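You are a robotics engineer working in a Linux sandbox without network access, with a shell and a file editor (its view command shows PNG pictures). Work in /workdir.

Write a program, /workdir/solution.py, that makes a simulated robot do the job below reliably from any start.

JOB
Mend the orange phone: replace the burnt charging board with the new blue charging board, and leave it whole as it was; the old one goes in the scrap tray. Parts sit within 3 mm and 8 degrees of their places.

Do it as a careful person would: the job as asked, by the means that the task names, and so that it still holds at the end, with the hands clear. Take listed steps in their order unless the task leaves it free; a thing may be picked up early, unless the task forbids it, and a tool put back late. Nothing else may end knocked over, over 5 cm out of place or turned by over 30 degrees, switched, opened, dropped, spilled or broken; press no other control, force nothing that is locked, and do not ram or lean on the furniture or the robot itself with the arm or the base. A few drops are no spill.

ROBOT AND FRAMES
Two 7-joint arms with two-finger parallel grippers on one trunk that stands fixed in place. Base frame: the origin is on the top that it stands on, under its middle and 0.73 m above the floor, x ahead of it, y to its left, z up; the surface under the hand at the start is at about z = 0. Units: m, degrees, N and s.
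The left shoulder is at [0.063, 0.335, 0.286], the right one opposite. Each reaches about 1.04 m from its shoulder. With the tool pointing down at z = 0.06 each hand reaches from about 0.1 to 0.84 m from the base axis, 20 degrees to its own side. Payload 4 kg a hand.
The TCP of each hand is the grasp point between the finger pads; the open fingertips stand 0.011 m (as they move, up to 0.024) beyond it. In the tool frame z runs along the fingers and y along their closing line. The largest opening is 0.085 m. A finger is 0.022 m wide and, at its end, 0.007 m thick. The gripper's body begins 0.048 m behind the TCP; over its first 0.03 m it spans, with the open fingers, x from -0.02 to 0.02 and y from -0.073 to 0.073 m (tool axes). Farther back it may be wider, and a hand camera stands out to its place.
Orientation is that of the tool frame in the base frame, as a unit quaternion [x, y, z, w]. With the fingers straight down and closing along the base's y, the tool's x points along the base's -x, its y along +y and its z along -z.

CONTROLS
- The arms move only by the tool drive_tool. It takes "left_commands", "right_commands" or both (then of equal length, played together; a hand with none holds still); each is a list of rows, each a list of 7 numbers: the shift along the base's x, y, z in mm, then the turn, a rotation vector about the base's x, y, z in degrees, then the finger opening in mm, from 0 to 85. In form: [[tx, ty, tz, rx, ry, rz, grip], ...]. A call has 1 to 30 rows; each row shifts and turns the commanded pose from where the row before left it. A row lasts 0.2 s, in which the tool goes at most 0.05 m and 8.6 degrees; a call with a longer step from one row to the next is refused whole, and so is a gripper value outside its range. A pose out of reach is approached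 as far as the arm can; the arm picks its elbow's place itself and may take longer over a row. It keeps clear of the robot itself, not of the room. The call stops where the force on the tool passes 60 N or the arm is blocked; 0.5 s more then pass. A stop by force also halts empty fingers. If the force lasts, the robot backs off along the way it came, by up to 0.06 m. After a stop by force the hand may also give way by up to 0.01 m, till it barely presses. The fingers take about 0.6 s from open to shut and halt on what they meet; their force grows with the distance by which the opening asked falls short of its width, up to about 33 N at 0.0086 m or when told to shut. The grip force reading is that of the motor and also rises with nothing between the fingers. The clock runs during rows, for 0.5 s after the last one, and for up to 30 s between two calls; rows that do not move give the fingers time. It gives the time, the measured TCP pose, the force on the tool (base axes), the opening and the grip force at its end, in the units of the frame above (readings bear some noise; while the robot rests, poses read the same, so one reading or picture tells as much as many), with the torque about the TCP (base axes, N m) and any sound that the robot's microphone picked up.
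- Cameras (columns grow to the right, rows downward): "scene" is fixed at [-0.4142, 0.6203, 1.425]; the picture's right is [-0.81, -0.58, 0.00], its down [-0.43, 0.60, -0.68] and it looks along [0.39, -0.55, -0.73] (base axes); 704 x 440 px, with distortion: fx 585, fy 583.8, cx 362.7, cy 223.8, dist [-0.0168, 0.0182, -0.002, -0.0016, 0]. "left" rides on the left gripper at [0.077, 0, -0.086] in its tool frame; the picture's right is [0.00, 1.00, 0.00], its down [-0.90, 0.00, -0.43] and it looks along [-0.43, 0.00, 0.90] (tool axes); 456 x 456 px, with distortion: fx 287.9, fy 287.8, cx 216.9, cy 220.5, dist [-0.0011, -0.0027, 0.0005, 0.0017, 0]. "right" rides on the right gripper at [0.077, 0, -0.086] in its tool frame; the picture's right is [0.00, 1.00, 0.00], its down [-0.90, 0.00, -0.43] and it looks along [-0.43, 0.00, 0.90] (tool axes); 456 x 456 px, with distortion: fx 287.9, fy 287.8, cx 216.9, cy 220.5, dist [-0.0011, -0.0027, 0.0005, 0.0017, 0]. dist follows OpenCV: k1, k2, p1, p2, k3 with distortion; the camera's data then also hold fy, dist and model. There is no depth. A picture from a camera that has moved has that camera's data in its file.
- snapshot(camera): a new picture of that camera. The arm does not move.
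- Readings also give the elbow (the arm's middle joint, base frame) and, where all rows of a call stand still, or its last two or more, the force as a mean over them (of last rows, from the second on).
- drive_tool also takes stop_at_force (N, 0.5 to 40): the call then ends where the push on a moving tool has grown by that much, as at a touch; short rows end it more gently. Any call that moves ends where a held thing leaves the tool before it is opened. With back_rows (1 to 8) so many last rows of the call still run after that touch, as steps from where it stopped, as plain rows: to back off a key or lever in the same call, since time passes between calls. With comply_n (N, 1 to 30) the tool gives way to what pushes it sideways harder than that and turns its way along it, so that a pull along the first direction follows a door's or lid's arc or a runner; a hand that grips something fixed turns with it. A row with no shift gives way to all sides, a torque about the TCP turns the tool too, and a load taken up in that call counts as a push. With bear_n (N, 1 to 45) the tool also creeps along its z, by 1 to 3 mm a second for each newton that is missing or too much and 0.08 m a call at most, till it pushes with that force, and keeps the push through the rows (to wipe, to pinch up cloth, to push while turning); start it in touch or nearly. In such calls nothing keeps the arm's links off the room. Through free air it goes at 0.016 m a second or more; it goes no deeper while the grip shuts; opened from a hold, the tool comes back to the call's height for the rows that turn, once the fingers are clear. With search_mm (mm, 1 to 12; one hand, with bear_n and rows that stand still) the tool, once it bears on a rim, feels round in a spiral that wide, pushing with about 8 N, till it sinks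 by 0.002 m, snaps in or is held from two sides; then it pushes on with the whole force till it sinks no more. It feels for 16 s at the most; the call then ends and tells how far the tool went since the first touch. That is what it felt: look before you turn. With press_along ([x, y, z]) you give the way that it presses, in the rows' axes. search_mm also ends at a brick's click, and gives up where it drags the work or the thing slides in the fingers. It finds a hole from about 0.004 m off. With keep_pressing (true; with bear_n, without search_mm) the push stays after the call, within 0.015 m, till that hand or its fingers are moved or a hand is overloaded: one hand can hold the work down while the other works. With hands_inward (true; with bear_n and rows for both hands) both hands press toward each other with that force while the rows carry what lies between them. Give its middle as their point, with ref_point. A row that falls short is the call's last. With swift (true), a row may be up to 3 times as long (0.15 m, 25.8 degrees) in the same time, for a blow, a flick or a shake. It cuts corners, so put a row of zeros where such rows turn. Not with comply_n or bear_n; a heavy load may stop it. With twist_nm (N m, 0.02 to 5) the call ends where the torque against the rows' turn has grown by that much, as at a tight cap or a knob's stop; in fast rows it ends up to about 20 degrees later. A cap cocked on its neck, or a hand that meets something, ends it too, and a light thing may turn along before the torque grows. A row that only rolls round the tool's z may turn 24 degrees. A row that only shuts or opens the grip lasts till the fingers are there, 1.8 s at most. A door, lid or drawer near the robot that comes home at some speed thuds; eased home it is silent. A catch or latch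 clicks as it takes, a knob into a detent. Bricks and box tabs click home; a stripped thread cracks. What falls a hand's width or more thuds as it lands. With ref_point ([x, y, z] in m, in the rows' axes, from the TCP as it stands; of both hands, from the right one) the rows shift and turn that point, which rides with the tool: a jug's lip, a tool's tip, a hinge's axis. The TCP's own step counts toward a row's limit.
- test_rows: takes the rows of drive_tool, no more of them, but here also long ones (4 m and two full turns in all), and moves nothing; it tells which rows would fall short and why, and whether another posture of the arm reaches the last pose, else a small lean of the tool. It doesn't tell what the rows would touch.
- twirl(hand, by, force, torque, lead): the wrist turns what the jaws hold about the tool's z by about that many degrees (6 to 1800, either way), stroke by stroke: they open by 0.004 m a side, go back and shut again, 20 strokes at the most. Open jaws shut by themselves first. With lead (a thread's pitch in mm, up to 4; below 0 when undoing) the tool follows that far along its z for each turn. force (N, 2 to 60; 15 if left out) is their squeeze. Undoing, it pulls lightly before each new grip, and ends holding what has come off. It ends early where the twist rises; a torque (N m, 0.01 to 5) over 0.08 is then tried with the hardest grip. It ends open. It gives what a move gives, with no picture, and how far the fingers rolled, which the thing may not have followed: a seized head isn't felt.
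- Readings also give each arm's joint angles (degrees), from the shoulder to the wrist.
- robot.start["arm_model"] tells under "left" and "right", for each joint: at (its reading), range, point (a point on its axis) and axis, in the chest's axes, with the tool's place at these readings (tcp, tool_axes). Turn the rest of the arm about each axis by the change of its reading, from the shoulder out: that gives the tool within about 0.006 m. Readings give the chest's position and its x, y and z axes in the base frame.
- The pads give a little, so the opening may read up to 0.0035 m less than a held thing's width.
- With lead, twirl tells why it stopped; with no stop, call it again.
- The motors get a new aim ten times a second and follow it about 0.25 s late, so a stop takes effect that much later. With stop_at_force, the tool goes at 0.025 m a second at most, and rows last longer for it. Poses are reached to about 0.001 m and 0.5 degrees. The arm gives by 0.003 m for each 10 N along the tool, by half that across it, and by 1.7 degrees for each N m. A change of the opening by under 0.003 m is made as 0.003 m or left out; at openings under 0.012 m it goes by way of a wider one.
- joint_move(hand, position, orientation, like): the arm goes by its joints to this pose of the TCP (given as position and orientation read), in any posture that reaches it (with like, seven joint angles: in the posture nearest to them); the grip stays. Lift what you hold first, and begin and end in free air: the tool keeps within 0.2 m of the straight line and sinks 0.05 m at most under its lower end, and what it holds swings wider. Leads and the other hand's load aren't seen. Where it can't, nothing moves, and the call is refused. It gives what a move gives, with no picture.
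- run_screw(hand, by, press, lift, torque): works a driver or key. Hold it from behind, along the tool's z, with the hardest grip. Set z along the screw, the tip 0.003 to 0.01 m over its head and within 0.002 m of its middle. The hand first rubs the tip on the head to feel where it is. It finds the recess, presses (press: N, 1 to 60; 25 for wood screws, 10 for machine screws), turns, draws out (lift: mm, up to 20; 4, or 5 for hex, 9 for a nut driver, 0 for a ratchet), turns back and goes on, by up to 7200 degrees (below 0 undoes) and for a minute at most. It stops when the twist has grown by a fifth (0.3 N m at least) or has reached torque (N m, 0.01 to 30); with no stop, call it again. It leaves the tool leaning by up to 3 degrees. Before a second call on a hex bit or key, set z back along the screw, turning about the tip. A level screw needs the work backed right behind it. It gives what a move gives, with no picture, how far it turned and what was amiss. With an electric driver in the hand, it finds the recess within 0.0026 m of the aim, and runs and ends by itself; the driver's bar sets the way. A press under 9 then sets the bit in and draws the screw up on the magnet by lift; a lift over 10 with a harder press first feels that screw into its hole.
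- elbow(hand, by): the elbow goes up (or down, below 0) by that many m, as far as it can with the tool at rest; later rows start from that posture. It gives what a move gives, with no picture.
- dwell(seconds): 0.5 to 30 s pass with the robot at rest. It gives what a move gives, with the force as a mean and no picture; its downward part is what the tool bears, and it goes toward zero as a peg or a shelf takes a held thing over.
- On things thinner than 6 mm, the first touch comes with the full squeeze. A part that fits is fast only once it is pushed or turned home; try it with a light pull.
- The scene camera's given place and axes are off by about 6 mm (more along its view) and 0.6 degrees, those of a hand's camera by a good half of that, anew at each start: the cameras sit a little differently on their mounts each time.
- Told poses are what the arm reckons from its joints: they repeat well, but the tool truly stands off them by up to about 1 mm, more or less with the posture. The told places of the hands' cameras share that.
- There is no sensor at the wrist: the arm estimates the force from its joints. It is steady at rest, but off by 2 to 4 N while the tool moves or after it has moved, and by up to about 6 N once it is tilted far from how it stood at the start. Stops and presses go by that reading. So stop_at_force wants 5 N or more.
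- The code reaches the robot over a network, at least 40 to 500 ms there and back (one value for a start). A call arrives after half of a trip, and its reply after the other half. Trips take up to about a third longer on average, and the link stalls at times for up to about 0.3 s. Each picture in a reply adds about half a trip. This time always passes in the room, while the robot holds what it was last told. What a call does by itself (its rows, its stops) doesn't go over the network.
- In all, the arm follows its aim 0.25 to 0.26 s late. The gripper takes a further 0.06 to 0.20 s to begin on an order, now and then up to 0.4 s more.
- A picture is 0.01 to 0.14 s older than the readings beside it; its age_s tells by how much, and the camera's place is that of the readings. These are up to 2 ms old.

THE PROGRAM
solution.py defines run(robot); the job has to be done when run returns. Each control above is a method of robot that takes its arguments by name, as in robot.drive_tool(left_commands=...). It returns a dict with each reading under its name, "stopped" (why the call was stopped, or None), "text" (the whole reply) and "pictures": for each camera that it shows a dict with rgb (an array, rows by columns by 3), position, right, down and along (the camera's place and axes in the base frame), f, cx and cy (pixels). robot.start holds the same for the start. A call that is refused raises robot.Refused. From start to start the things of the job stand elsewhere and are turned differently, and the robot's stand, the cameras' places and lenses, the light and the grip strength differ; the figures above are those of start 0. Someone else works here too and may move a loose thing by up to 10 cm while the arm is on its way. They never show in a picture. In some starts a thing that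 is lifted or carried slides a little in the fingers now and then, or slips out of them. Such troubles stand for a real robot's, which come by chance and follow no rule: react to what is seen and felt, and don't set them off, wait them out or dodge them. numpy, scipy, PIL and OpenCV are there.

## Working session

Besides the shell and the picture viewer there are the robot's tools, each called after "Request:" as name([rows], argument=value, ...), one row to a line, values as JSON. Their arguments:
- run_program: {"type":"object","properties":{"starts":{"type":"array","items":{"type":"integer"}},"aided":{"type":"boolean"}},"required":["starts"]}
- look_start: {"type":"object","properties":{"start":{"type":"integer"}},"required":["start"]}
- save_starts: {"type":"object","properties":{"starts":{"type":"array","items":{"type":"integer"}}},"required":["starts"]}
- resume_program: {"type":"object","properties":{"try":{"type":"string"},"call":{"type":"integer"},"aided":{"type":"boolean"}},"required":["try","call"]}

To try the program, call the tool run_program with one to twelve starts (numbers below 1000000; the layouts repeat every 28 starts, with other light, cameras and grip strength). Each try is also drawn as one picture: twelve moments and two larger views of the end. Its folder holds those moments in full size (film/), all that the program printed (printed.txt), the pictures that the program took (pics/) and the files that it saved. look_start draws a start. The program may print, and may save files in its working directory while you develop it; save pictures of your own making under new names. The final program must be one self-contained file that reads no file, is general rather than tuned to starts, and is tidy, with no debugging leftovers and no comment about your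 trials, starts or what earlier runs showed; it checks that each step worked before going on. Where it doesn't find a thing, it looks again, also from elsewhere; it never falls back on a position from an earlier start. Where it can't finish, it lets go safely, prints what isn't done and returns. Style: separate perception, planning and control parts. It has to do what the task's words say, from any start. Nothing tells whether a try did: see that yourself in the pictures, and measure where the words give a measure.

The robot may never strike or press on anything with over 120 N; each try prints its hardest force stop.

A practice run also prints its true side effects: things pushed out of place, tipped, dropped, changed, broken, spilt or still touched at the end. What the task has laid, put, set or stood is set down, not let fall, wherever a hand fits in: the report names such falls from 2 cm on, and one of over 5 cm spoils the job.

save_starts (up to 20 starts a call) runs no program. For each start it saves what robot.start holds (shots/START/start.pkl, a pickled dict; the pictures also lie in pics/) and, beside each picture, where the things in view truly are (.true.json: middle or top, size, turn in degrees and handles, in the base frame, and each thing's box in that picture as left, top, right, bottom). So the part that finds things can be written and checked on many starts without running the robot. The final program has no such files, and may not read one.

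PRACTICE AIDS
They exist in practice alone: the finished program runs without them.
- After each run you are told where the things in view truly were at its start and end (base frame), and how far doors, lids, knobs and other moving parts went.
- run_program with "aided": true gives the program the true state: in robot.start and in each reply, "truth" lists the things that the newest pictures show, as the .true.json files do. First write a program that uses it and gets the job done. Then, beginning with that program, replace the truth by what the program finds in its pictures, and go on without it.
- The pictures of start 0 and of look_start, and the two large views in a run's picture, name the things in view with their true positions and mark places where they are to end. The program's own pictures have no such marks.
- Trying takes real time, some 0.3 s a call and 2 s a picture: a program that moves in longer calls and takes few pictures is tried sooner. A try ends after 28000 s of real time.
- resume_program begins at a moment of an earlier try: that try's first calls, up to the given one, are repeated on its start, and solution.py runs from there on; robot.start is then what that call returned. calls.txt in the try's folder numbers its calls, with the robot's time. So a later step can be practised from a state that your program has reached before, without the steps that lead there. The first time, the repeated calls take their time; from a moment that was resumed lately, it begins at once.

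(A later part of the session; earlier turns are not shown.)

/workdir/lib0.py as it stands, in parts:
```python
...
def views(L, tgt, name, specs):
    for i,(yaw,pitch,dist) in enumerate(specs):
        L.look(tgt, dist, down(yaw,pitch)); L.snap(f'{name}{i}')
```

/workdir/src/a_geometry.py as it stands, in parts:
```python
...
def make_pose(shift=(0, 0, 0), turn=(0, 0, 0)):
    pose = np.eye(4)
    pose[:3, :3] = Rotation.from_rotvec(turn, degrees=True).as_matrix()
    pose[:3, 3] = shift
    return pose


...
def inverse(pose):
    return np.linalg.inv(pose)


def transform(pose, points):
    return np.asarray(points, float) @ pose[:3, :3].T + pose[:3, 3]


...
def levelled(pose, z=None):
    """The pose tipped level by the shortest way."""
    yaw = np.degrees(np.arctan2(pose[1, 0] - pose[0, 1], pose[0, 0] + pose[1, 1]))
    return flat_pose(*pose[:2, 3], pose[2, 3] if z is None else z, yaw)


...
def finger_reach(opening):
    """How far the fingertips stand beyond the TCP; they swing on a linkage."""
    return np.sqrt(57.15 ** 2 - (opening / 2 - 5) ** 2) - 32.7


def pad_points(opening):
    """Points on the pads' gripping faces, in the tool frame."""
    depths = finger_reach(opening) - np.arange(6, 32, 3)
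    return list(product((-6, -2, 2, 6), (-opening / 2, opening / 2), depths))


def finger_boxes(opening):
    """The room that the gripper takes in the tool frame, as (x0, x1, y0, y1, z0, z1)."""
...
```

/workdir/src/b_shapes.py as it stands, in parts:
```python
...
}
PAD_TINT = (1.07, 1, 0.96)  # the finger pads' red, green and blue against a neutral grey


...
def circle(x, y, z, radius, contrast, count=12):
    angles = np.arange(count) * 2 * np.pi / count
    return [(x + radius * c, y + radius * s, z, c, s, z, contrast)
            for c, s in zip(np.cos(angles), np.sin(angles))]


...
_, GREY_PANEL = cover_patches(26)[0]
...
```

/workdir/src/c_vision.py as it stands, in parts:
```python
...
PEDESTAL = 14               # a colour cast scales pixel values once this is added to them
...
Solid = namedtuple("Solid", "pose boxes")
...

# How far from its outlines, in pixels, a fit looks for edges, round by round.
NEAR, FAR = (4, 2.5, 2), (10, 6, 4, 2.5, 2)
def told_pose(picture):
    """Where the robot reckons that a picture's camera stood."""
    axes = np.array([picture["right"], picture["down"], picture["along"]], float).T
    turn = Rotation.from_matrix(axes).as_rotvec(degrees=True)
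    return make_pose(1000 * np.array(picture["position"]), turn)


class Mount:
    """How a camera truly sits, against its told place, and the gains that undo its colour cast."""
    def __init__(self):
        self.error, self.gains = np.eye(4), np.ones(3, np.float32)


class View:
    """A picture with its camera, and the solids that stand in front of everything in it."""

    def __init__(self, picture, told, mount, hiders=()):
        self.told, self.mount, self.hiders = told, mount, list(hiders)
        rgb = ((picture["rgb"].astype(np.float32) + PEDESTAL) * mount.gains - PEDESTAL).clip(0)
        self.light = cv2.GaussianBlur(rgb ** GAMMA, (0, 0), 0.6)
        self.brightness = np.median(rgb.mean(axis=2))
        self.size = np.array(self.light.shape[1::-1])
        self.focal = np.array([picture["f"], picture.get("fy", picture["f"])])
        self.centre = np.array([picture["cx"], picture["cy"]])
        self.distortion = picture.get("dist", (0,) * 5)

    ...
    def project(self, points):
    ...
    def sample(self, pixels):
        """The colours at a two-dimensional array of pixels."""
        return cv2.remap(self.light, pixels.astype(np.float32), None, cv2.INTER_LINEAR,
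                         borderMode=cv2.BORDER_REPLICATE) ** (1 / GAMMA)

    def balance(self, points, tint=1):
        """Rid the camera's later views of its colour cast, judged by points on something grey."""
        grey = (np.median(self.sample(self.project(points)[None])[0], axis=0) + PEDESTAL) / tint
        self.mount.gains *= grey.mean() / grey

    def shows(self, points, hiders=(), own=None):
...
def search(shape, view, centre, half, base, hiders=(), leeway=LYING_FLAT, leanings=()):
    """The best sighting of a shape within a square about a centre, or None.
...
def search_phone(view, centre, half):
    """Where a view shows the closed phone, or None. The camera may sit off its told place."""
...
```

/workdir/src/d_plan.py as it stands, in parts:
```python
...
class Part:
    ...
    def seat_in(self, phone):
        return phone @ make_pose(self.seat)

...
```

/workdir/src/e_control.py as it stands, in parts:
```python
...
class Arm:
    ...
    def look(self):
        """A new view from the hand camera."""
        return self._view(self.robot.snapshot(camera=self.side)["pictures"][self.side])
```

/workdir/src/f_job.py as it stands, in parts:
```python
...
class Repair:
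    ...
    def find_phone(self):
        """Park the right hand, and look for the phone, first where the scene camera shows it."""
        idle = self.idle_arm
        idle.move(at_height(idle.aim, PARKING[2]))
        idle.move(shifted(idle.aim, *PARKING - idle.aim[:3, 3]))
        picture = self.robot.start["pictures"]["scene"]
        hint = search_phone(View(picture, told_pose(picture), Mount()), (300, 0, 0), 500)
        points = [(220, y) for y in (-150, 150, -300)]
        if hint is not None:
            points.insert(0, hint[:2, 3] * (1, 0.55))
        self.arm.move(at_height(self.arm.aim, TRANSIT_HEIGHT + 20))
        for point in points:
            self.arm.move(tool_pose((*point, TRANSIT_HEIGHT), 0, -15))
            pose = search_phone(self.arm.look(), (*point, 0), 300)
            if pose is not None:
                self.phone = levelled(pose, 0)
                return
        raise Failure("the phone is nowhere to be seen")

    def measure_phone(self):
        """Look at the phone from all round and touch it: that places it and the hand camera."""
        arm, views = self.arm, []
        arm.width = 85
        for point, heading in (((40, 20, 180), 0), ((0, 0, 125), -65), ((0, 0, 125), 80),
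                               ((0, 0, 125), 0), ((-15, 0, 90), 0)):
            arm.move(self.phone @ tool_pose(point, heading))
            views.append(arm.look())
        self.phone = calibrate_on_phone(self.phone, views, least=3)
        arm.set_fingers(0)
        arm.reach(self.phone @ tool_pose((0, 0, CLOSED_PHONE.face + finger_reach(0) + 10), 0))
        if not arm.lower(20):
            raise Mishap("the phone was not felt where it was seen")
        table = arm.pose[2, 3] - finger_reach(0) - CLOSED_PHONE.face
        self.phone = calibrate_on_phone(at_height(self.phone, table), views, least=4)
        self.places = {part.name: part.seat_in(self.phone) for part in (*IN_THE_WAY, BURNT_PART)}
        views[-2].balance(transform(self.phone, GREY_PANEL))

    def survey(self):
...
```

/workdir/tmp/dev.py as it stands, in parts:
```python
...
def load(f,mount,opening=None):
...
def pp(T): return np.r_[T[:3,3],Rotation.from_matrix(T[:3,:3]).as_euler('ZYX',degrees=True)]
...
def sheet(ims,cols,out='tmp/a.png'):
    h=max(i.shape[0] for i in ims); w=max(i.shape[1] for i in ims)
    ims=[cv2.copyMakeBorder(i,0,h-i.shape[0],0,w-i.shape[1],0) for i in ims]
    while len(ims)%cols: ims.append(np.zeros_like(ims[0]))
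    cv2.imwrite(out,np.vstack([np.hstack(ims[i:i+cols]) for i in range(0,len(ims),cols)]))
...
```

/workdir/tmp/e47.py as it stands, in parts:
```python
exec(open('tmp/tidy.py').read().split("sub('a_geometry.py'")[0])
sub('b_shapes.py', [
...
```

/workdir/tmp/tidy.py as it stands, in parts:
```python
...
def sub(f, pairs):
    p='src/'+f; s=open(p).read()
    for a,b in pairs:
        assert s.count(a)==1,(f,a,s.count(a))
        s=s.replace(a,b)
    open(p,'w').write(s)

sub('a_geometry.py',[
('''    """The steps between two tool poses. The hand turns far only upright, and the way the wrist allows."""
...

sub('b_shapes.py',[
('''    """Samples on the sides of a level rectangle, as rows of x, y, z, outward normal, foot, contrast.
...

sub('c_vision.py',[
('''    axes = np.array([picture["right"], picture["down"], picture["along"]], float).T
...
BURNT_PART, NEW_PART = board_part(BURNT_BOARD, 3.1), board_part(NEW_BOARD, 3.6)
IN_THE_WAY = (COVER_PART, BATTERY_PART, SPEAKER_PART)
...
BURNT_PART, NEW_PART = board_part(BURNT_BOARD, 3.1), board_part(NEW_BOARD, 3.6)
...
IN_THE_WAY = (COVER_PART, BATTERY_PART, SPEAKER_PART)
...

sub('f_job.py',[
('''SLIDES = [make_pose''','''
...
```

```bash
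cd /workdir && cat > tmp/e48.py <<'EOF'
exec(open('tmp/tidy.py').read().split("sub('a_geometry.py'")[0])
sub('c_vision.py', [
('''        rgb = ((picture["rgb"].astype(np.float32) + PEDESTAL) * mount.gains - PEDESTAL).clip(0)
''','''        rgb = mount.balanced(picture["rgb"])
'''),
('''        self.error, self.gains = np.eye(4), np.ones(3, np.float32)
''','''        self.error, self.gains = np.eye(4), np.ones(3, np.float32)

    def balanced(self, rgb):
        """Pixel values without the cast. All channels are cut off alike, so glare stays white."""
        lifted = (rgb.astype(np.float32) + PEDESTAL) * self.gains
        return lifted.clip(PEDESTAL, (255 + PEDESTAL) * self.gains.min()) - PEDESTAL
'''),
])
EOF
python tmp/e48.py && sh build.sh && (python tmp/cast7.py 0 & python tmp/cast7.py 1; wait) 2>&1 | tail -5; cat > tmp/cast8.py <<'EOF'
import pickle,numpy as np
np.set_printoptions(precision=3,suppress=True,linewidth=170)
o=[pickle.load(open(f'/workdir/tmp/cast7_{i}.pkl','rb')) for i in (0,1)]
for k in o[0]:
    a=np.array(o[0][k]+o[1][k]); d=a[:,2]-a[:,1]
    print(k,len(a),'raw',np.percentile(a[:,1],[0,1,5,50]),'bal',np.percentile(a[:,2],[0,1,5,50]),'diff',np.percentile(d,[0,1,50,99,100]),'worst',a[d.argmin()])
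EOF
python tmp/cast8.py
```

```text
1731 solution.py
phone 594 raw [0.45  0.599 0.722 0.91 ] bal [0.394 0.599 0.732 0.91 ] diff [-0.149 -0.04  -0.     0.068  0.34 ] worst [76.     0.543  0.394]
tray 721 raw [0.606 0.677 0.781 0.969] bal [0.621 0.666 0.783 0.969] diff [-0.111 -0.077  0.002  0.111  0.235] worst [127.      0.879   0.768]
back cover 337 raw [0.641 0.808 0.894 0.982] bal [0.641 0.815 0.896 0.981] diff [-0.061 -0.005 -0.     0.002  0.171] worst [123.      0.951   0.89 ]
battery 400 raw [0.605 0.648 0.777 0.966] bal [0.605 0.648 0.777 0.966] diff [-0.004 -0.002  0.     0.003  0.005] worst [153.      0.916   0.911]
speaker module 434 raw [0.602 0.675 0.772 0.949] bal [0.596 0.672 0.772 0.948] diff [-0.035 -0.015  0.     0.007  0.016] worst [52.     0.958  0.923]
burnt charging board 109 raw [0.883 0.91  0.931 0.972] bal [0.888 0.909 0.931 0.971] diff [-0.017 -0.015 -0.     0.001  0.006] worst [118.      0.976   0.959]
new charging board 180 raw [0.634 0.643 0.69  0.944] bal [0.629 0.641 0.693 0.928] diff [-0.052 -0.037 -0.     0.048  0.086] worst [72.     0.958  0.906]
```

```bash
cd /workdir && python - <<'EOF'
import glob,re,collections,numpy as np
# merits of the confirming close view in runs made with (nearly) the present perception
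rows=collections.defaultdict(list)
for d in sorted(glob.glob('runs/03[4-9]*')+glob.glob('runs/04*')):
    try: L=open(d+'/log.txt').read().split('\n')
    except: continue
    view=None; dropped=False
    for i,l in enumerate(L):
        if l.startswith('STEP'): dropped=False
        if 'FORCED DROP' in l or 'slipped' in l or 'FLIP' in l: dropped=True
        m=re.match(r'  VIEW (\d+)',l)
        if m: view=int(m[1])
        m=re.match(r'\s+merit ([\d.]+) ([\d.]+) (confirms|inspect)$',l)
        if m and not dropped:
            n=re.search(r"inspect \('([^']+)'",L[i+1])
            if n: rows[n[1]].append((float(m[1])*min(1,float(m[2])/.6),float(m[2]),d[5:],view))
for k,r in rows.items():
    r.sort(); print(k,len(r),'median',r[len(r)//2][0],[(round(a,2),b,c,v) for a,b,c,v in r[:6]])
EOF
```

```text
back cover 246 median 0.98 [(0.81, 1.0, '037_start113', 53), (0.81, 1.0, '045_start151', 9), (0.82, 1.0, '041_start124', 63), (0.82, 1.0, '045_start151', 12), (0.85, 1.0, '037_start119', 51), (0.87, 1.0, '042_start142', 96)]
battery 203 median 0.97 [(0.0, 1.0, '041_start133', 55), (0.0, 1.0, '044_start148', 58), (0.89, 1.0, '034_start84', 15), (0.91, 1.0, '041_start124', 58), (0.91, 1.0, '042_start143', 15), (0.91, 1.0, '042_start146', 105)]
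speaker module 227 median 0.95 [(0.83, 1.0, '041_start127', 21), (0.84, 1.0, '042_start146', 100), (0.84, 1.0, '045_start155', 27), (0.85, 1.0, '037_start119', 21), (0.85, 1.0, '040_start130', 21), (0.87, 1.0, '037_start118', 39)]
burnt charging board 83 median 0.97 [(0.91, 1.0, '042_start145', 28), (0.93, 0.85, '040_start126', 27), (0.93, 1.0, '037_start113', 28), (0.93, 1.0, '042_start144', 28), (0.93, 1.0, '045_start156', 58), (0.94, 1.0, '034_start88', 46)]
new charging board 112 median 0.96 [(0.59, 1.0, '041_start125', 65), (0.59, 1.0, '041_start125', 81), (0.59, 1.0, '041_start125', 89), (0.6, 1.0, '041_start125', 49), (0.6, 1.0, '041_start125', 73), (0.61, 1.0, '041_start125', 57)]
```

```bash
cd /workdir && cat > tmp/cast9.py <<'EOF'
exec(open('tmp/dev.py').read())
np.set_printoptions(precision=2,suppress=True,linewidth=170)
rows={}
for d in glob.glob('shots/*'):
    s=pickle.load(open(d+'/start.pkl','rb')); pic=s['pictures']['left']
    tool=make_pose(1000*np.array(s['left_position']),Rotation.from_quat(s['left_orientation']).as_rotvec(degrees=True))
    m=Mount(); v=View(pic,told_pose(pic),m); v.balance(transform(tool,pad_points(1000*s['left_opening'])),PAD_TINT); l=np.log(m.gains)
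    g=pic['rgb'].astype(np.float32).mean(2)
    def grad(sig): b=cv2.GaussianBlur(g,(0,0),sig); return np.hypot(*np.gradient(b))
    a,b=grad(0.5),grad(1.5); strong=b>np.percentile(b,98)
    hp=cv2.filter2D(g,-1,np.float32([[1,-2,1],[-2,4,-2],[1,-2,1]]))/6; flat=(b<np.percentile(b,40))
    sc=s['pictures']['scene']['rgb']
    rows[int(d.split('/')[1])]=np.array([l[1]-l[0],l[2]-l[1],np.percentile(a[strong]/b[strong],75),hp[flat].std(),np.percentile(g,90),np.median(g),sc.mean(),(g>250).mean()*100,1000*s['left_opening']])
A=np.array(list(rows.values())); N=np.array(list(rows))
names='rg gb sharp grain p90 med scene clipped opening'.split()
print(names); print('mean',A.mean(0)); print('sd',A.std(0))
for c,n in enumerate(names):
    o=np.argsort(A[:,c]); print(n,'low',[(int(N[i]),round(float(A[i,c]),2)) for i in o[:4]],'high',[(int(N[i]),round(float(A[i,c]),2)) for i in o[::-1][:4]])
EOF
python tmp/cast9.py; sed -i 's/^DROP_CHANCE = .*/DROP_CHANCE = 0/' src/z_hook.py && sh build.sh
```

```text
['rg', 'gb', 'sharp', 'grain', 'p90', 'med', 'scene', 'clipped', 'opening']
mean [  0.02  -0.01   1.85   0.64 197.35 101.23 102.09   0.68  85.19]
sd [ 0.04  0.05  0.16  0.22 23.59 19.75 12.73  1.46  0.09]
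rg low [(1000, -0.11), (7, -0.07), (17, -0.06), (1109, -0.05)] high [(151, 0.21), (1079, 0.1), (16, 0.09), (1136, 0.09)]
gb low [(1, -0.3), (17, -0.12), (22, -0.11), (1055, -0.1)] high [(151, 0.13), (1087, 0.12), (1097, 0.1), (1108, 0.09)]
sharp low [(1100, 1.47), (1015, 1.52), (1136, 1.52), (1072, 1.55)] high [(1092, 2.19), (1023, 2.16), (1032, 2.16), (1133, 2.15)]
grain low [(1129, 0.3), (1072, 0.3), (1068, 0.32), (1055, 0.33)] high [(1105, 1.17), (1033, 1.12), (1092, 1.08), (1039, 1.07)]
p90 low [(1003, 135.67), (1045, 143.67), (1007, 146.67), (1031, 150.33)] high [(1064, 248.33), (27, 247.67), (1023, 247.33), (37, 245.0)]
med low [(1024, 56.67), (1003, 59.33), (1021, 60.67), (1058, 61.0)] high [(1040, 145.33), (1076, 144.0), (1026, 143.33), (37, 138.33)]
scene low [(1082, 73.37), (1022, 73.59), (1042, 74.47), (1010, 78.04)] high [(1025, 138.39), (1038, 137.58), (1112, 132.01), (1096, 128.53)]
clipped low [(1096, 0.0), (3, 0.0), (1121, 0.0), (1009, 0.0)] high [(37, 7.54), (27, 7.31), (1040, 6.93), (1064, 6.45)]
opening low [(1063, 85.0), (1108, 85.0), (16, 85.0), (1120, 85.1)] high [(1098, 85.3), (1014, 85.3), (1103, 85.3), (1086, 85.3)]
1731 solution.py
```

```bash
cd /workdir && cat > tmp/cast10.py <<'EOF'
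exec(open('tmp/dev.py').read())
ims=[]
for n in sys.argv[1:]:
    s=pickle.load(open(f'shots/{n}/start.pkl','rb')); pic=s['pictures']['left']
    tool=make_pose(1000*np.array(s['left_position']),Rotation.from_quat(s['left_orientation']).as_rotvec(degrees=True))
    v=View(pic,told_pose(pic),Mount()); im=np.uint8(255*(pic['rgb'][...,::-1]/255)**.5).copy()
    for a in v.project(transform(tool,pad_points(85))): cv2.circle(im,tuple(np.int32(a+.5).tolist()),1,(0,255,0),-1)
    cv2.putText(im,n,(200,250),0,.7,(0,255,255),2); ims.append(im[220:])
    print(n,pp(inverse(tool)@told_pose(pic)),pic['f'],pic['cx'],pic['cy'])
sheet(ims,3)
EOF
python tmp/cast10.py 1 17 22 1055 1087 1097
```

```text
1 [ 77.1    1.33 -86.3   89.89   0.11 -25.48] 287.9 216.9 220.5
17 [ 77.77   0.   -86.44  90.03  -0.05 -25.52] 287.9 216.9 220.5
22 [ 76.8   -1.3  -86.4   89.92  -0.03 -25.58] 287.9 216.9 220.5
1055 [ 77.4    0.63 -86.2   90.03   0.08 -25.56] 287.9 216.9 220.5
1087 [ 76.67   1.13 -86.34  89.99  -0.02 -25.42] 287.9 216.9 220.5
1097 [ 77.83  -0.07 -86.36  90.02   0.11 -25.52] 287.9 216.9 220.5
```

View /workdir/tmp/a.png

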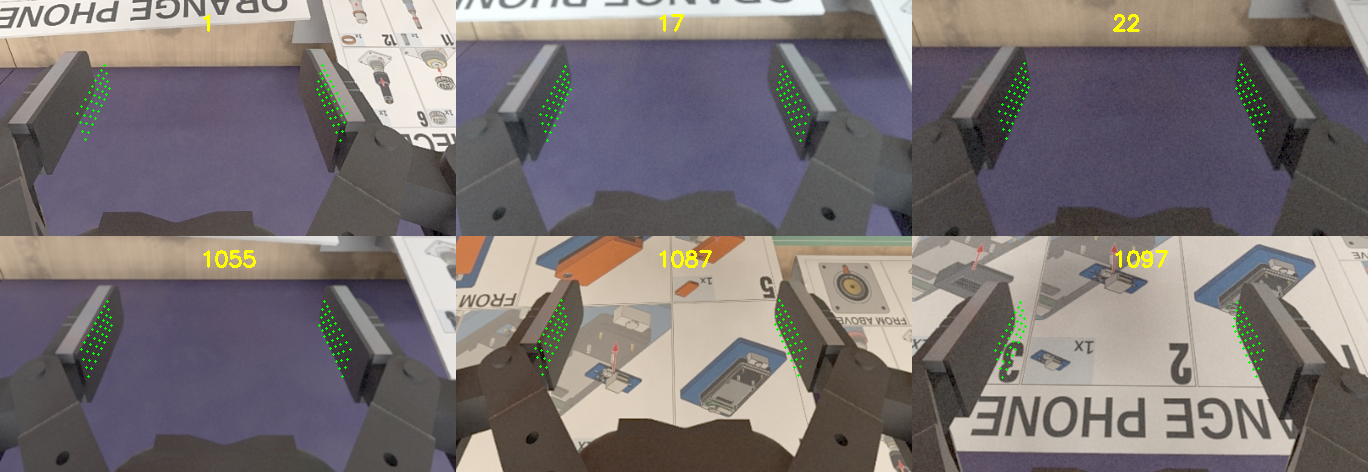

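```bash
cd /workdir && cat > tmp/e49.py <<'EOF'
exec(open('tmp/tidy.py').read().split("sub('a_geometry.py'")[0])
sub('b_shapes.py', [
('''PAD_TINT = (1.07, 1, 0.96)  # the finger pads' red, green and blue against a neutral grey
''',''),
])
sub('c_vision.py', [
('''    def balance(self, points, tint=1):
        """Rid the camera's later views of its colour cast, judged by points on something grey."""
        grey = (np.median(self.sample(self.project(points)[None])[0], axis=0) + PEDESTAL) / tint
        self.mount.gains *= grey.mean() / grey
''','''    def balance(self, points):
        """Rid the camera's later views of its colour cast, judged by points on something grey."""
        grey = np.median(self.sample(self.project(points)[None])[0], axis=0) + PEDESTAL
        self.mount.gains = self.mount.gains * grey.mean() / grey
'''),
('''# How far from its outlines, in pixels''','''# Gains of red, green and blue to try while a camera's colour cast is not yet known.
TRIAL_GAINS = np.float32(list(product((1, 0.8, 1.25), (1,), (1, 0.8, 1.25))))

# How far from its outlines, in pixels'''),
("np.eye(4), np.ones(3, np.float32)", "np.eye(4), TRIAL_GAINS[0]"),
])
sub('a_geometry.py', [
('''def pad_points(opening):
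    """Points on the pads' gripping faces, in the tool frame."""
    depths = finger_reach(opening) - np.arange(6, 32, 3)
    return list(product((-6, -2, 2, 6), (-opening / 2, opening / 2), depths))


''',''),
])
import shutil; shutil.copy('tmp/src_043/e_control.py','src/e_control.py')
sub('f_job.py', [
('''        views[-2].balance(transform(self.phone, GREY_PANEL))
''',''),
('''            pose = search_phone(self.arm.look(), (*point, 0), 300)
            if pose is not None:
                self.phone = levelled(pose, 0)
                return
''','''            for gains in TRIAL_GAINS:
                self.arm.mount.gains = gains
                view = self.arm.look()
                pose = search_phone(view, (*point, 0), 300)
                if pose is not None:
                    view.balance(transform(pose, GREY_PANEL))
                    self.phone = levelled(pose, 0)
                    return
'''),
])
EOF
python tmp/e49.py && sh build.sh && cat > tmp/cast11.py <<'EOF'
exec(open('tmp/data.py').read())
seen=pickle.load(open('tmp/cast.pkl','rb')); D={d['st']:d for d in pickle.load(open('tmp/cast3.pkl','rb'))}
part=int(sys.argv[1]); rng=np.random.default_rng(part); out=[]
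for st,(d,r) in list(seen.items())[part::2]:
    x=pickle.load(open(d+'/v001.pkl','rb'))
    for rg,gb in ((0,0),rng.uniform(-.35,.35,2)):
        g=np.exp([rg,0,-gb]); g/=g.mean(); pic=dict(x['pic']); pic['rgb']=np.uint8(np.clip((pic['rgb']+14.)*g-14,0,255))
        m=Mount(); t=time.time()
        for i,gains in enumerate(TRIAL_GAINS):
            m.gains=gains; v=View(pic,x['told'],m,[Solid(x['tool'],finger_boxes(85))]); P=search_phone(v,(*x['tool'][:2,3],0),300)
            if P is not None: v.balance(transform(P,GREY_PANEL)); break
        l=np.log((D[st]['grey']+14)*g*m.gains)
        out.append((st,rg,gb,i if P is not None else -1,*(l[:2]-l[1:]),np.nan if P is None else np.hypot(P[0,3]-195,P[1,3]+275),time.time()-t))
pickle.dump(out,open(f'tmp/cast11_{part}.pkl','wb'))
EOF
(python tmp/cast11.py 0 & python tmp/cast11.py 1; wait) 2>&1 | tail -5; python - <<'EOF'
import pickle,numpy as np
np.set_printoptions(precision=3,suppress=True,linewidth=170)
a=np.array(sum((pickle.load(open(f'/workdir/tmp/cast11_{i}.pkl','rb')) for i in (0,1)),[]))
for n,b in (('as taken',a[a[:,1]==0]),('cast',a[a[:,1]!=0])):
    ok=b[b[:,3]>=0]; print(n,len(b),'trial',np.unique(b[:,3],return_counts=True),'grey',ok[:,4:6].mean(0),ok[:,4:6].std(0),ok[:,4:6].min(0),ok[:,4:6].max(0),'off',ok[:,6].max(),'time',b[:,7].max()); print(b[b[:,3]<0])
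EOF
```

```text
1727 solution.py
as taken 99 trial (array([-1.,  0.]), array([ 1, 98])) grey [-0.051 -0.031] [0.013 0.007] [-0.095 -0.05 ] [-0.023 -0.014] off 11.578747859366333 time 16.81354594230652
[[76.     0.     0.    -1.     0.261 -0.22     nan 16.814]]
cast 99 trial (array([-1.,  0.,  1.,  2.,  3.,  4.,  5.,  6.,  7.,  8.]), array([ 4, 29, 14, 18,  8,  3,  4, 11,  2,  6])) grey [-0.051 -0.031] [0.014 0.008] [-0.096 -0.054] [-0.019 -0.014] off 11.613819149730999 time 17.53439736366272
[[130.     -0.33   -0.263  -1.     -0.116  -0.503     nan  11.582]
 [ 76.      0.264  -0.309  -1.      0.524  -0.529     nan  13.57 ]
 [ 41.      0.299   0.328  -1.      0.48    0.07      nan  11.919]
 [ 37.     -0.073  -0.346  -1.      0.119  -0.648     nan  17.534]]
```

```bash
cd /workdir && cat > tmp/e50.py <<'EOF'
exec(open('tmp/tidy.py').read().split("sub('a_geometry.py'")[0])
sub('f_job.py', [
('''        self.places = {part.name: part.seat_in(self.phone) for part in (*IN_THE_WAY, BURNT_PART)}
''','''        views[3].balance(transform(self.phone, GREY_PANEL))
        self.places = {part.name: part.seat_in(self.phone) for part in (*IN_THE_WAY, BURNT_PART)}
'''),
])
EOF
python tmp/e50.py && sh build.sh && grep -n "VIEW" runs/*start76/log.txt | head -4
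```

```text
1728 solution.py
runs/030_start76/log.txt:7:  VIEW 1 call 5 find_phone
runs/030_start76/log.txt:10:  VIEW 2 call 7 find_phone
runs/030_start76/log.txt:14:  VIEW 3 call 9 measure_phone
runs/030_start76/log.txt:16:  VIEW 4 call 11 measure_phone
```

Request:
run_program(starts=[151,1000,1100,1015,1105,1003,1064,1092,1,1045])

```text
start 151: the program ran to its end; ended at 445 s after 239 calls; force stops 0; side effects: none; picture: runs/053_start151/film.png
truly, at the start (base frame, m): new blue charging board middle [0.19, -0.172, 0.018], turned -92.0 degrees; orange back cover middle [0.195, -0.275, 0.034], turned -90.0 degrees; scrap top [0.265, -0.065, 0.004], turned -90.0 degrees; leaflet middle [0.516, -0.161, 0.133], turned -86.0 degrees; leaflet middle [0.464, -0.73, 0.133], turned -90.0 degrees; green round cell middle [0.242, -0.54, 0.037], turned -90.0 degrees; green round cell middle [0.242, -0.496, 0.037], turned -90.0 degrees; green round cell middle [0.242, -0.584, 0.037], turned -90.0 degrees; green round cell middle [0.198, -0.54, 0.037], turned -90.0 degrees; green round cell middle [0.198, -0.496, 0.037], turned -90.0 degrees; wooden cell block middle [0.22, -0.54, 0.008], turned -90.0 degrees; brass nozzle middle [0.42, 0.13, 0.019], turned -90.0 degrees; scrap tray middle [0.265, -0.065, 0.009], turned -90.0 degrees; knurled ring nut middle [0.33, 0.145, 0.014], turned -90.0 degrees; perforated heat guard middle [0.42, 0.215, 0.016], turned -90.0 degrees; steel barrel middle [0.24, 0.085, 0.037], turned -90.0 degrees
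truly, at the end (base frame, m): orange back cover middle [0.195, -0.275, 0.034], turned -90.0 degrees; burnt charging board middle [0.266, -0.065, 0.008], turned -90.0 degrees; scrap top [0.265, -0.065, 0.004], turned -90.0 degrees; scrap tray middle [0.265, -0.065, 0.009], turned -90.0 degrees; steel barrel middle [0.24, 0.085, 0.037], turned -90.0 degrees; white rest block middle [0.19, -0.172, 0.007], turned -92.0 degrees; mica sleeve middle [0.24, 0.155, 0.025], turned -90.0 degrees; knurled ring nut middle [0.33, 0.145, 0.014], turned -90.0 degrees; leaflet middle [0.516, -0.161, 0.133], turned -86.0 degrees; brass nozzle middle [0.42, 0.13, 0.019], turned -90.0 degrees; green round cell middle [0.242, -0.584, 0.037], turned -90.0 degrees; green round cell middle [0.242, -0.54, 0.037], turned -90.0 degrees; green round cell middle [0.198, -0.584, 0.037], turned -90.0 degrees; green round cell middle [0.198, -0.54, 0.037], turned -90.0 degrees; green round cell middle [0.242, -0.496, 0.037], turned -90.0 degrees; leaflet middle [0.464, -0.73, 0.133], turned -90.0 degrees
The phone is mended.

start 1000: the program ran to its end; ended at 438 s after 239 calls; force stops 0; side effects: none; picture: runs/053_start1000/film.png
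truly, at the start (base frame, m): new blue charging board middle [0.228, -0.14, 0.018], turned -74.0 degrees; orange back cover middle [0.195, -0.275, 0.034], turned -90.0 degrees; scrap top [0.322, -0.159, 0.004], turned -104.0 degrees; leaflet middle [0.541, -0.162, 0.133], turned -90.0 degrees; leaflet middle [0.464, -0.73, 0.133], turned -90.0 degrees; green round cell middle [0.242, -0.496, 0.037], turned -90.0 degrees; green round cell middle [0.242, -0.54, 0.037], turned -90.0 degrees; green round cell middle [0.242, -0.584, 0.037], turned -90.0 degrees; green round cell middle [0.198, -0.496, 0.037], turned -90.0 degrees; green round cell middle [0.198, -0.54, 0.037], turned -90.0 degrees; green round cell middle [0.198, -0.584, 0.037], turned -90.0 degrees; wooden cell block middle [0.22, -0.54, 0.008], turned -90.0 degrees; brass nozzle middle [0.42, 0.13, 0.019], turned -90.0 degrees; scrap tray middle [0.322, -0.159, 0.009], turned -104.0 degrees; perforated heat guard middle [0.42, 0.215, 0.016], turned -90.0 degrees; knurled ring nut middle [0.33, 0.145, 0.014], turned -90.0 degrees
truly, at the end (base frame, m): orange back cover middle [0.195, -0.275, 0.034], turned -90.0 degrees; burnt charging board middle [0.322, -0.16, 0.008], turned -90.0 degrees; scrap top [0.322, -0.159, 0.004], turned -104.0 degrees; scrap tray middle [0.322, -0.159, 0.009], turned -104.0 degrees; white rest block middle [0.228, -0.14, 0.007], turned -74.0 degrees; leaflet middle [0.541, -0.162, 0.133], turned -90.0 degrees; steel barrel middle [0.24, 0.085, 0.037], turned -90.0 degrees; green round cell middle [0.242, -0.584, 0.037], turned -90.0 degrees; green round cell middle [0.242, -0.54, 0.037], turned -90.0 degrees; green round cell middle [0.198, -0.584, 0.037], turned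 -90.0 degrees; green round cell middle [0.198, -0.54, 0.037], turned -90.0 degrees; green round cell middle [0.242, -0.496, 0.037], turned -90.0 degrees; leaflet middle [0.464, -0.73, 0.133], turned -90.0 degrees; green round cell middle [0.198, -0.496, 0.037], turned -90.0 degrees; wooden cell block middle [0.22, -0.54, 0.008], turned -90.0 degrees; yellow cell spacer middle [0.065, -0.48, 0.011], turned -90.0 degrees
The phone is mended.

start 1100: the program ran to its end; ended at 394 s after 239 calls; force stops 0; side effects: none; picture: runs/053_start1100/film.png
truly, at the start (base frame, m): new blue charging board middle [0.24, -0.167, 0.018], turned -77.0 degrees; orange back cover middle [0.195, -0.275, 0.034], turned -90.0 degrees; scrap top [0.265, -0.065, 0.004], turned -90.0 degrees; leaflet middle [0.525, -0.142, 0.133], turned -85.0 degrees; green round cell middle [0.242, -0.496, 0.037], turned -90.0 degrees; green round cell middle [0.242, -0.54, 0.037], turned -90.0 degrees; green round cell middle [0.242, -0.584, 0.037], turned -90.0 degrees; green round cell middle [0.198, -0.496, 0.037], turned -90.0 degrees; green round cell middle [0.198, -0.54, 0.037], turned -90.0 degrees; leaflet middle [0.464, -0.73, 0.133], turned -90.0 degrees; green round cell middle [0.198, -0.584, 0.037], turned -90.0 degrees; wooden cell block middle [0.22, -0.54, 0.008], turned -90.0 degrees; scrap tray middle [0.265, -0.065, 0.009], turned -90.0 degrees; brass nozzle middle [0.42, 0.13, 0.019], turned -90.0 degrees; steel barrel middle [0.24, 0.085, 0.037], turned -90.0 degrees; white rest block middle [0.24, -0.167, 0.007], turned -77.0 degrees
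truly, at the end (base frame, m): orange back cover middle [0.195, -0.275, 0.034], turned -90.0 degrees; burnt charging board middle [0.265, -0.065, 0.008], turned -90.0 degrees; scrap top [0.265, -0.065, 0.004], turned -90.0 degrees; scrap tray middle [0.265, -0.065, 0.009], turned -90.0 degrees; steel barrel middle [0.24, 0.085, 0.037], turned -90.0 degrees; white rest block middle [0.24, -0.167, 0.007], turned -77.0 degrees; mica sleeve middle [0.24, 0.155, 0.025], turned -90.0 degrees; leaflet middle [0.525, -0.142, 0.133], turned -85.0 degrees; ceramic heating core middle [0.24, 0.225, 0.032], turned -90.0 degrees; perforated heat guard middle [0.42, 0.215, 0.016], turned -90.0 degrees; green round cell middle [0.242, -0.584, 0.037], turned -90.0 degrees; green round cell middle [0.242, -0.54, 0.037], turned -90.0 degrees; green round cell middle [0.198, -0.584, 0.037], turned -90.0 degrees; green round cell middle [0.198, -0.54, 0.037], turned -90.0 degrees; green round cell middle [0.242, -0.496, 0.037], turned -90.0 degrees; leaflet middle [0.464, -0.73, 0.133], turned -90.0 degrees
The phone is mended.

start 1015: the program ran to its end; ended at 455 s after 239 calls; force stops 0; side effects: none; picture: runs/053_start1015/film.png
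truly, at the start (base frame, m): new blue charging board middle [0.197, -0.181, 0.018], turned -84.0 degrees; orange back cover middle [0.195, -0.275, 0.034], turned -90.0 degrees; scrap top [0.184, -0.085, 0.004], turned -8.0 degrees; leaflet middle [0.433, -0.173, 0.133], turned -93.0 degrees; brass nozzle middle [0.42, 0.13, 0.019], turned -90.0 degrees; leaflet middle [0.464, -0.73, 0.133], turned -90.0 degrees; green round cell middle [0.242, -0.496, 0.037], turned -90.0 degrees; green round cell middle [0.242, -0.54, 0.037], turned -90.0 degrees; green round cell middle [0.242, -0.584, 0.037], turned -90.0 degrees; perforated heat guard middle [0.42, 0.215, 0.016], turned -90.0 degrees; knurled ring nut middle [0.33, 0.145, 0.014], turned -90.0 degrees; green round cell middle [0.198, -0.496, 0.037], turned -90.0 degrees; green round cell middle [0.198, -0.54, 0.037], turned -90.0 degrees; green round cell middle [0.198, -0.584, 0.037], turned -90.0 degrees; wooden cell block middle [0.22, -0.54, 0.008], turned -90.0 degrees; steel barrel middle [0.24, 0.085, 0.037], turned -90.0 degrees
truly, at the end (base frame, m): orange back cover middle [0.195, -0.275, 0.034], turned -90.0 degrees; burnt charging board middle [0.185, -0.085, 0.008], turned -90.0 degrees; scrap top [0.184, -0.085, 0.004], turned -8.0 degrees; scrap tray middle [0.184, -0.085, 0.009], turned -8.0 degrees; white rest block middle [0.197, -0.181, 0.007], turned -84.0 degrees; leaflet middle [0.433, -0.173, 0.133], turned -93.0 degrees; knurled ring nut middle [0.33, 0.145, 0.014], turned -90.0 degrees; brass nozzle middle [0.42, 0.13, 0.019], turned -90.0 degrees; green round cell middle [0.242, -0.584, 0.037], turned -90.0 degrees; green round cell middle [0.242, -0.54, 0.037], turned -90.0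 degrees; green round cell middle [0.198, -0.584, 0.037], turned -90.0 degrees; green round cell middle [0.198, -0.54, 0.037], turned -90.0 degrees; orange insulating ring middle [0.33, 0.225, 0.004], turned -90.0 degrees; green round cell middle [0.242, -0.496, 0.037], turned -90.0 degrees; leaflet middle [0.464, -0.73, 0.133], turned -90.0 degrees; green round cell middle [0.198, -0.496, 0.037], turned -90.0 degrees
The phone is mended.

start 1105: the program ran to its end; ended at 484 s after 244 calls; force stops 0; side effects: none; picture: runs/053_start1105/film.png
truly, at the start (base frame, m): new blue charging board middle [0.202, -0.174, 0.018], turned -91.0 degrees; orange back cover middle [0.195, -0.275, 0.034], turned -90.0 degrees; scrap top [0.265, -0.065, 0.004], turned -90.0 degrees; leaflet middle [0.464, -0.73, 0.133], turned -90.0 degrees; leaflet middle [0.488, -0.14, 0.133], turned -74.0 degrees; green round cell middle [0.242, -0.54, 0.037], turned -90.0 degrees; green round cell middle [0.242, -0.496, 0.037], turned -90.0 degrees; green round cell middle [0.198, -0.54, 0.037], turned -90.0 degrees; wooden cell block middle [0.22, -0.54, 0.008], turned -90.0 degrees; green round cell middle [0.198, -0.496, 0.037], turned -90.0 degrees; brass nozzle middle [0.42, 0.13, 0.019], turned -90.0 degrees; perforated heat guard middle [0.42, 0.215, 0.016], turned -90.0 degrees; knurled ring nut middle [0.33, 0.145, 0.014], turned -90.0 degrees; leaflet middle [0.584, 0.34, 0.133], turned -90.0 degrees; steel barrel middle [0.24, 0.085, 0.037], turned -90.0 degrees; scrap tray middle [0.265, -0.065, 0.009], turned -90.0 degrees
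truly, at the end (base frame, m): orange back cover middle [0.195, -0.275, 0.034], turned -90.0 degrees; burnt charging board middle [0.265, -0.066, 0.008], turned -90.0 degrees; scrap top [0.265, -0.065, 0.004], turned -90.0 degrees; scrap tray middle [0.265, -0.065, 0.009], turned -90.0 degrees; steel barrel middle [0.24, 0.085, 0.037], turned -90.0 degrees; white rest block middle [0.202, -0.174, 0.007], turned -91.0 degrees; leaflet middle [0.488, -0.14, 0.133], turned -74.0 degrees; mica sleeve middle [0.24, 0.155, 0.025], turned -90.0 degrees; knurled ring nut middle [0.33, 0.145, 0.014], turned -90.0 degrees; ceramic heating core middle [0.24, 0.225, 0.032], turned -90.0 degrees; orange insulating ring middle [0.33, 0.225, 0.004], turned -90.0 degrees; green round cell middle [0.242, -0.584, 0.037], turned -90.0 degrees; green round cell middle [0.242, -0.54, 0.037], turned -90.0 degrees; green round cell middle [0.198, -0.584, 0.037], turned -90.0 degrees; green round cell middle [0.198, -0.54, 0.037], turned -90.0 degrees; green round cell middle [0.242, -0.496, 0.037], turned -90.0 degrees
The phone is mended.

start 1003: the program ran to its end; ended at 395 s after 239 calls; force stops 0; side effects: none; picture: runs/053_start1003/film.png
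truly, at the start (base frame, m): new blue charging board middle [0.184, -0.148, 0.018], turned -81.0 degrees; orange back cover middle [0.195, -0.275, 0.034], turned -90.0 degrees; scrap top [0.265, -0.065, 0.004], turned -90.0 degrees; leaflet middle [0.505, -0.137, 0.133], turned -87.0 degrees; green round cell middle [0.242, -0.496, 0.037], turned -90.0 degrees; green round cell middle [0.242, -0.54, 0.037], turned -90.0 degrees; green round cell middle [0.242, -0.584, 0.037], turned -90.0 degrees; green round cell middle [0.198, -0.496, 0.037], turned -90.0 degrees; green round cell middle [0.198, -0.54, 0.037], turned -90.0 degrees; leaflet middle [0.464, -0.73, 0.133], turned -90.0 degrees; green round cell middle [0.198, -0.584, 0.037], turned -90.0 degrees; wooden cell block middle [0.22, -0.54, 0.008], turned -90.0 degrees; brass nozzle middle [0.42, 0.13, 0.019], turned -90.0 degrees; perforated heat guard middle [0.42, 0.215, 0.016], turned -90.0 degrees; knurled ring nut middle [0.33, 0.145, 0.014], turned -90.0 degrees; scrap tray middle [0.265, -0.065, 0.009], turned -90.0 degrees
truly, at the end (base frame, m): orange back cover middle [0.195, -0.275, 0.034], turned -90.0 degrees; burnt charging board middle [0.266, -0.066, 0.008], turned -90.0 degrees; scrap top [0.265, -0.065, 0.004], turned -90.0 degrees; scrap tray middle [0.265, -0.065, 0.009], turned -90.0 degrees; steel barrel middle [0.24, 0.085, 0.037], turned -90.0 degrees; white rest block middle [0.184, -0.148, 0.007], turned -81.0 degrees; leaflet middle [0.505, -0.137, 0.133], turned -87.0 degrees; brass nozzle middle [0.42, 0.13, 0.019], turned -90.0 degrees; orange insulating ring middle [0.33, 0.225, 0.004], turned -90.0 degrees; perforated heat guard middle [0.42, 0.215, 0.016], turned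 -90.0 degrees; green round cell middle [0.242, -0.584, 0.037], turned -90.0 degrees; green round cell middle [0.242, -0.54, 0.037], turned -90.0 degrees; green round cell middle [0.198, -0.584, 0.037], turned -90.0 degrees; green round cell middle [0.198, -0.54, 0.037], turned -90.0 degrees; green round cell middle [0.242, -0.496, 0.037], turned -90.0 degrees; leaflet middle [0.464, -0.73, 0.133], turned -90.0 degrees
The phone is mended.

start 1064: the program ran to its end; ended at 556 s after 310 calls; force stops 0; side effects: none; picture: runs/053_start1064/film.png
truly, at the start (base frame, m): new blue charging board middle [0.196, -0.141, 0.018], turned -105.0 degrees; orange back cover middle [0.195, -0.275, 0.034], turned -90.0 degrees; scrap top [0.091, -0.177, 0.004], turned -93.0 degrees; leaflet middle [0.464, -0.73, 0.133], turned -90.0 degrees; leaflet middle [0.499, -0.122, 0.133], turned -83.0 degrees; green round cell middle [0.242, -0.584, 0.037], turned -90.0 degrees; green round cell middle [0.242, -0.54, 0.037], turned -90.0 degrees; green round cell middle [0.242, -0.496, 0.037], turned -90.0 degrees; wooden cell block middle [0.22, -0.54, 0.008], turned -90.0 degrees; green round cell middle [0.198, -0.496, 0.037], turned -90.0 degrees; brass nozzle middle [0.42, 0.13, 0.019], turned -90.0 degrees; knurled ring nut middle [0.33, 0.145, 0.014], turned -90.0 degrees; perforated heat guard middle [0.42, 0.215, 0.016], turned -90.0 degrees; steel barrel middle [0.24, 0.085, 0.037], turned -90.0 degrees; black bottom cap middle [0.065, -0.595, 0.009], turned -90.0 degrees
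truly, at the end (base frame, m): orange back cover middle [0.195, -0.275, 0.034], turned -90.0 degrees; burnt charging board middle [0.091, -0.178, 0.008], turned -90.0 degrees; scrap top [0.091, -0.177, 0.004], turned -93.0 degrees; scrap tray middle [0.091, -0.177, 0.009], turned -93.0 degrees; white rest block middle [0.195, -0.142, 0.007], turned -105.0 degrees; steel barrel middle [0.24, 0.085, 0.037], turned -90.0 degrees; yellow cell spacer middle [0.065, -0.48, 0.011], turned -90.0 degrees; green round cell middle [0.242, -0.584, 0.037], turned -90.0 degrees; green round cell middle [0.242, -0.54, 0.037], turned -90.0 degrees; green round cell middle [0.198, -0.584, 0.037], turned -90.0 degrees; green round cell middle [0.198, -0.496, 0.037], turned -90.0 degrees; green round cell middle [0.198, -0.54, 0.037], turned -90.0 degrees; green round cell middle [0.242, -0.496, 0.037], turned -90.0 degrees; leaflet middle [0.464, -0.73, 0.133], turned -90.0 degrees; wooden cell block middle [0.22, -0.54, 0.008], turned -90.0 degrees; leaflet middle [0.499, -0.122, 0.133], turned -83.0 degrees
Trying again: the battery slipped out of the fingers.
Trying again: the battery needs a fresh grip.
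Trying again: the battery slipped out of the fingers.
The phone is mended.

start 1092: the program ran to its end; ended at 426 s after 261 calls; force stops 0; side effects: none; picture: runs/053_start1092/film.png
truly, at the start (base frame, m): new blue charging board middle [0.196, -0.141, 0.018], turned -105.0 degrees; orange back cover middle [0.195, -0.275, 0.034], turned -90.0 degrees; scrap top [0.091, -0.177, 0.004], turned -93.0 degrees; leaflet middle [0.499, -0.122, 0.133], turned -83.0 degrees; green round cell middle [0.242, -0.496, 0.037], turned -90.0 degrees; green round cell middle [0.242, -0.54, 0.037], turned -90.0 degrees; green round cell middle [0.242, -0.584, 0.037], turned -90.0 degrees; green round cell middle [0.198, -0.496, 0.037], turned -90.0 degrees; leaflet middle [0.464, -0.73, 0.133], turned -90.0 degrees; green round cell middle [0.198, -0.54, 0.037], turned -90.0 degrees; green round cell middle [0.198, -0.584, 0.037], turned -90.0 degrees; wooden cell block middle [0.22, -0.54, 0.008], turned -90.0 degrees; brass nozzle middle [0.42, 0.13, 0.019], turned -90.0 degrees; steel barrel middle [0.24, 0.085, 0.037], turned -90.0 degrees; knurled ring nut middle [0.33, 0.145, 0.014], turned -90.0 degrees; white rest block middle [0.196, -0.141, 0.007], turned -105.0 degrees
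truly, at the end (base frame, m): orange back cover middle [0.195, -0.275, 0.034], turned -90.0 degrees; burnt charging board middle [0.091, -0.179, 0.008], turned -90.0 degrees; scrap top [0.091, -0.177, 0.004], turned -93.0 degrees; scrap tray middle [0.091, -0.177, 0.009], turned -93.0 degrees; white rest block middle [0.196, -0.141, 0.007], turned -105.0 degrees; yellow cell spacer middle [0.065, -0.48, 0.011], turned -90.0 degrees; green round cell middle [0.242, -0.584, 0.037], turned -90.0 degrees; green round cell middle [0.242, -0.54, 0.037], turned -90.0 degrees; green round cell middle [0.198, -0.496, 0.037], turned -90.0 degrees; green round cell middle [0.198, -0.584, 0.037], turned -90.0 degrees; green round cell middle [0.198, -0.54, 0.037], turned -90.0 degrees; green round cell middle [0.242, -0.496, 0.037], turned -90.0 degrees; leaflet middle [0.464, -0.73, 0.133], turned -90.0 degrees; wooden cell block middle [0.22, -0.54, 0.008], turned -90.0 degrees; leaflet middle [0.499, -0.122, 0.133], turned -83.0 degrees; black bottom cap middle [0.065, -0.595, 0.009], turned -90.0 degrees
Trying again: the battery slipped out of the fingers.
The phone is mended.

start 1: the program ran to its end; ended at 454 s after 238 calls; force stops 0; side effects: none; picture: runs/053_start1/film.png
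truly, at the start (base frame, m): new blue charging board middle [0.186, -0.177, 0.018], turned -81.0 degrees; orange back cover middle [0.195, -0.275, 0.034], turned -90.0 degrees; scrap top [0.265, -0.065, 0.004], turned -90.0 degrees; leaflet middle [0.442, -0.155, 0.133], turned -86.0 degrees; green round cell middle [0.242, -0.496, 0.037], turned -90.0 degrees; green round cell middle [0.242, -0.54, 0.037], turned -90.0 degrees; green round cell middle [0.242, -0.584, 0.037], turned -90.0 degrees; green round cell middle [0.198, -0.496, 0.037], turned -90.0 degrees; brass nozzle middle [0.42, 0.13, 0.019], turned -90.0 degrees; green round cell middle [0.198, -0.54, 0.037], turned -90.0 degrees; leaflet middle [0.464, -0.73, 0.133], turned -90.0 degrees; wooden cell block middle [0.22, -0.54, 0.008], turned -90.0 degrees; green round cell middle [0.198, -0.584, 0.037], turned -90.0 degrees; knurled ring nut middle [0.33, 0.145, 0.014], turned -90.0 degrees; steel barrel middle [0.24, 0.085, 0.037], turned -90.0 degrees; scrap tray middle [0.265, -0.065, 0.009], turned -90.0 degrees
truly, at the end (base frame, m): orange back cover middle [0.195, -0.275, 0.034], turned -90.0 degrees; burnt charging board middle [0.266, -0.068, 0.008], turned -90.0 degrees; scrap top [0.265, -0.065, 0.004], turned -90.0 degrees; scrap tray middle [0.265, -0.065, 0.009], turned -90.0 degrees; steel barrel middle [0.24, 0.085, 0.037], turned -90.0 degrees; leaflet middle [0.442, -0.155, 0.133], turned -86.0 degrees; white rest block middle [0.186, -0.177, 0.007], turned -81.0 degrees; knurled ring nut middle [0.33, 0.145, 0.014], turned -90.0 degrees; green round cell middle [0.242, -0.584, 0.037], turned -90.0 degrees; green round cell middle [0.242, -0.54, 0.037], turned -90.0 degrees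; green round cell middle [0.198, -0.584, 0.037], turned -90.0 degrees; green round cell middle [0.198, -0.54, 0.037], turned -90.0 degrees; green round cell middle [0.242, -0.496, 0.037], turned -90.0 degrees; leaflet middle [0.464, -0.73, 0.133], turned -90.0 degrees; green round cell middle [0.198, -0.496, 0.037], turned -90.0 degrees; wooden cell block middle [0.22, -0.54, 0.008], turned -90.0 degrees
The phone is mended.

start 1045: the program ran to its end; ended at 479 s after 239 calls; force stops 0; side effects: none; picture: runs/053_start1045/film.png
truly, at the start (base frame, m): new blue charging board middle [0.238, -0.174, 0.018], turned -98.0 degrees; orange back cover middle [0.195, -0.275, 0.034], turned -90.0 degrees; scrap top [0.265, -0.065, 0.004], turned -90.0 degrees; leaflet middle [0.464, -0.73, 0.133], turned -90.0 degrees; leaflet middle [0.471, -0.15, 0.133], turned -84.0 degrees; green round cell middle [0.242, -0.584, 0.037], turned -90.0 degrees; green round cell middle [0.242, -0.54, 0.037], turned -90.0 degrees; green round cell middle [0.242, -0.496, 0.037], turned -90.0 degrees; green round cell middle [0.198, -0.584, 0.037], turned -90.0 degrees; green round cell middle [0.198, -0.54, 0.037], turned -90.0 degrees; wooden cell block middle [0.22, -0.54, 0.008], turned -90.0 degrees; scrap tray middle [0.265, -0.065, 0.009], turned -90.0 degrees; green round cell middle [0.198, -0.496, 0.037], turned -90.0 degrees; brass nozzle middle [0.42, 0.13, 0.019], turned -90.0 degrees; white rest block middle [0.238, -0.174, 0.007], turned -98.0 degrees; steel barrel middle [0.24, 0.085, 0.037], turned -90.0 degrees
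truly, at the end (base frame, m): orange back cover middle [0.195, -0.275, 0.034], turned -90.0 degrees; burnt charging board middle [0.266, -0.066, 0.008], turned -90.0 degrees; scrap top [0.265, -0.065, 0.004], turned -90.0 degrees; scrap tray middle [0.265, -0.065, 0.009], turned -90.0 degrees; steel barrel middle [0.24, 0.085, 0.037], turned -90.0 degrees; white rest block middle [0.238, -0.174, 0.007], turned -98.0 degrees; leaflet middle [0.471, -0.15, 0.133], turned -84.0 degrees; brass nozzle middle [0.42, 0.13, 0.019], turned -90.0 degrees; orange insulating ring middle [0.33, 0.225, 0.004], turned -90.0 degrees; perforated heat guard middle [0.42, 0.215, 0.016], turned -90.0 degrees; green round cell middle [0.242, -0.584, 0.037], turned -90.0 degrees; green round cell middle [0.242, -0.54, 0.037], turned -90.0 degrees; green round cell middle [0.198, -0.584, 0.037], turned -90.0 degrees; green round cell middle [0.198, -0.54, 0.037], turned -90.0 degrees; green round cell middle [0.242, -0.496, 0.037], turned -90.0 degrees; leaflet middle [0.464, -0.73, 0.133], turned -90.0 degrees
The phone is mended.
```

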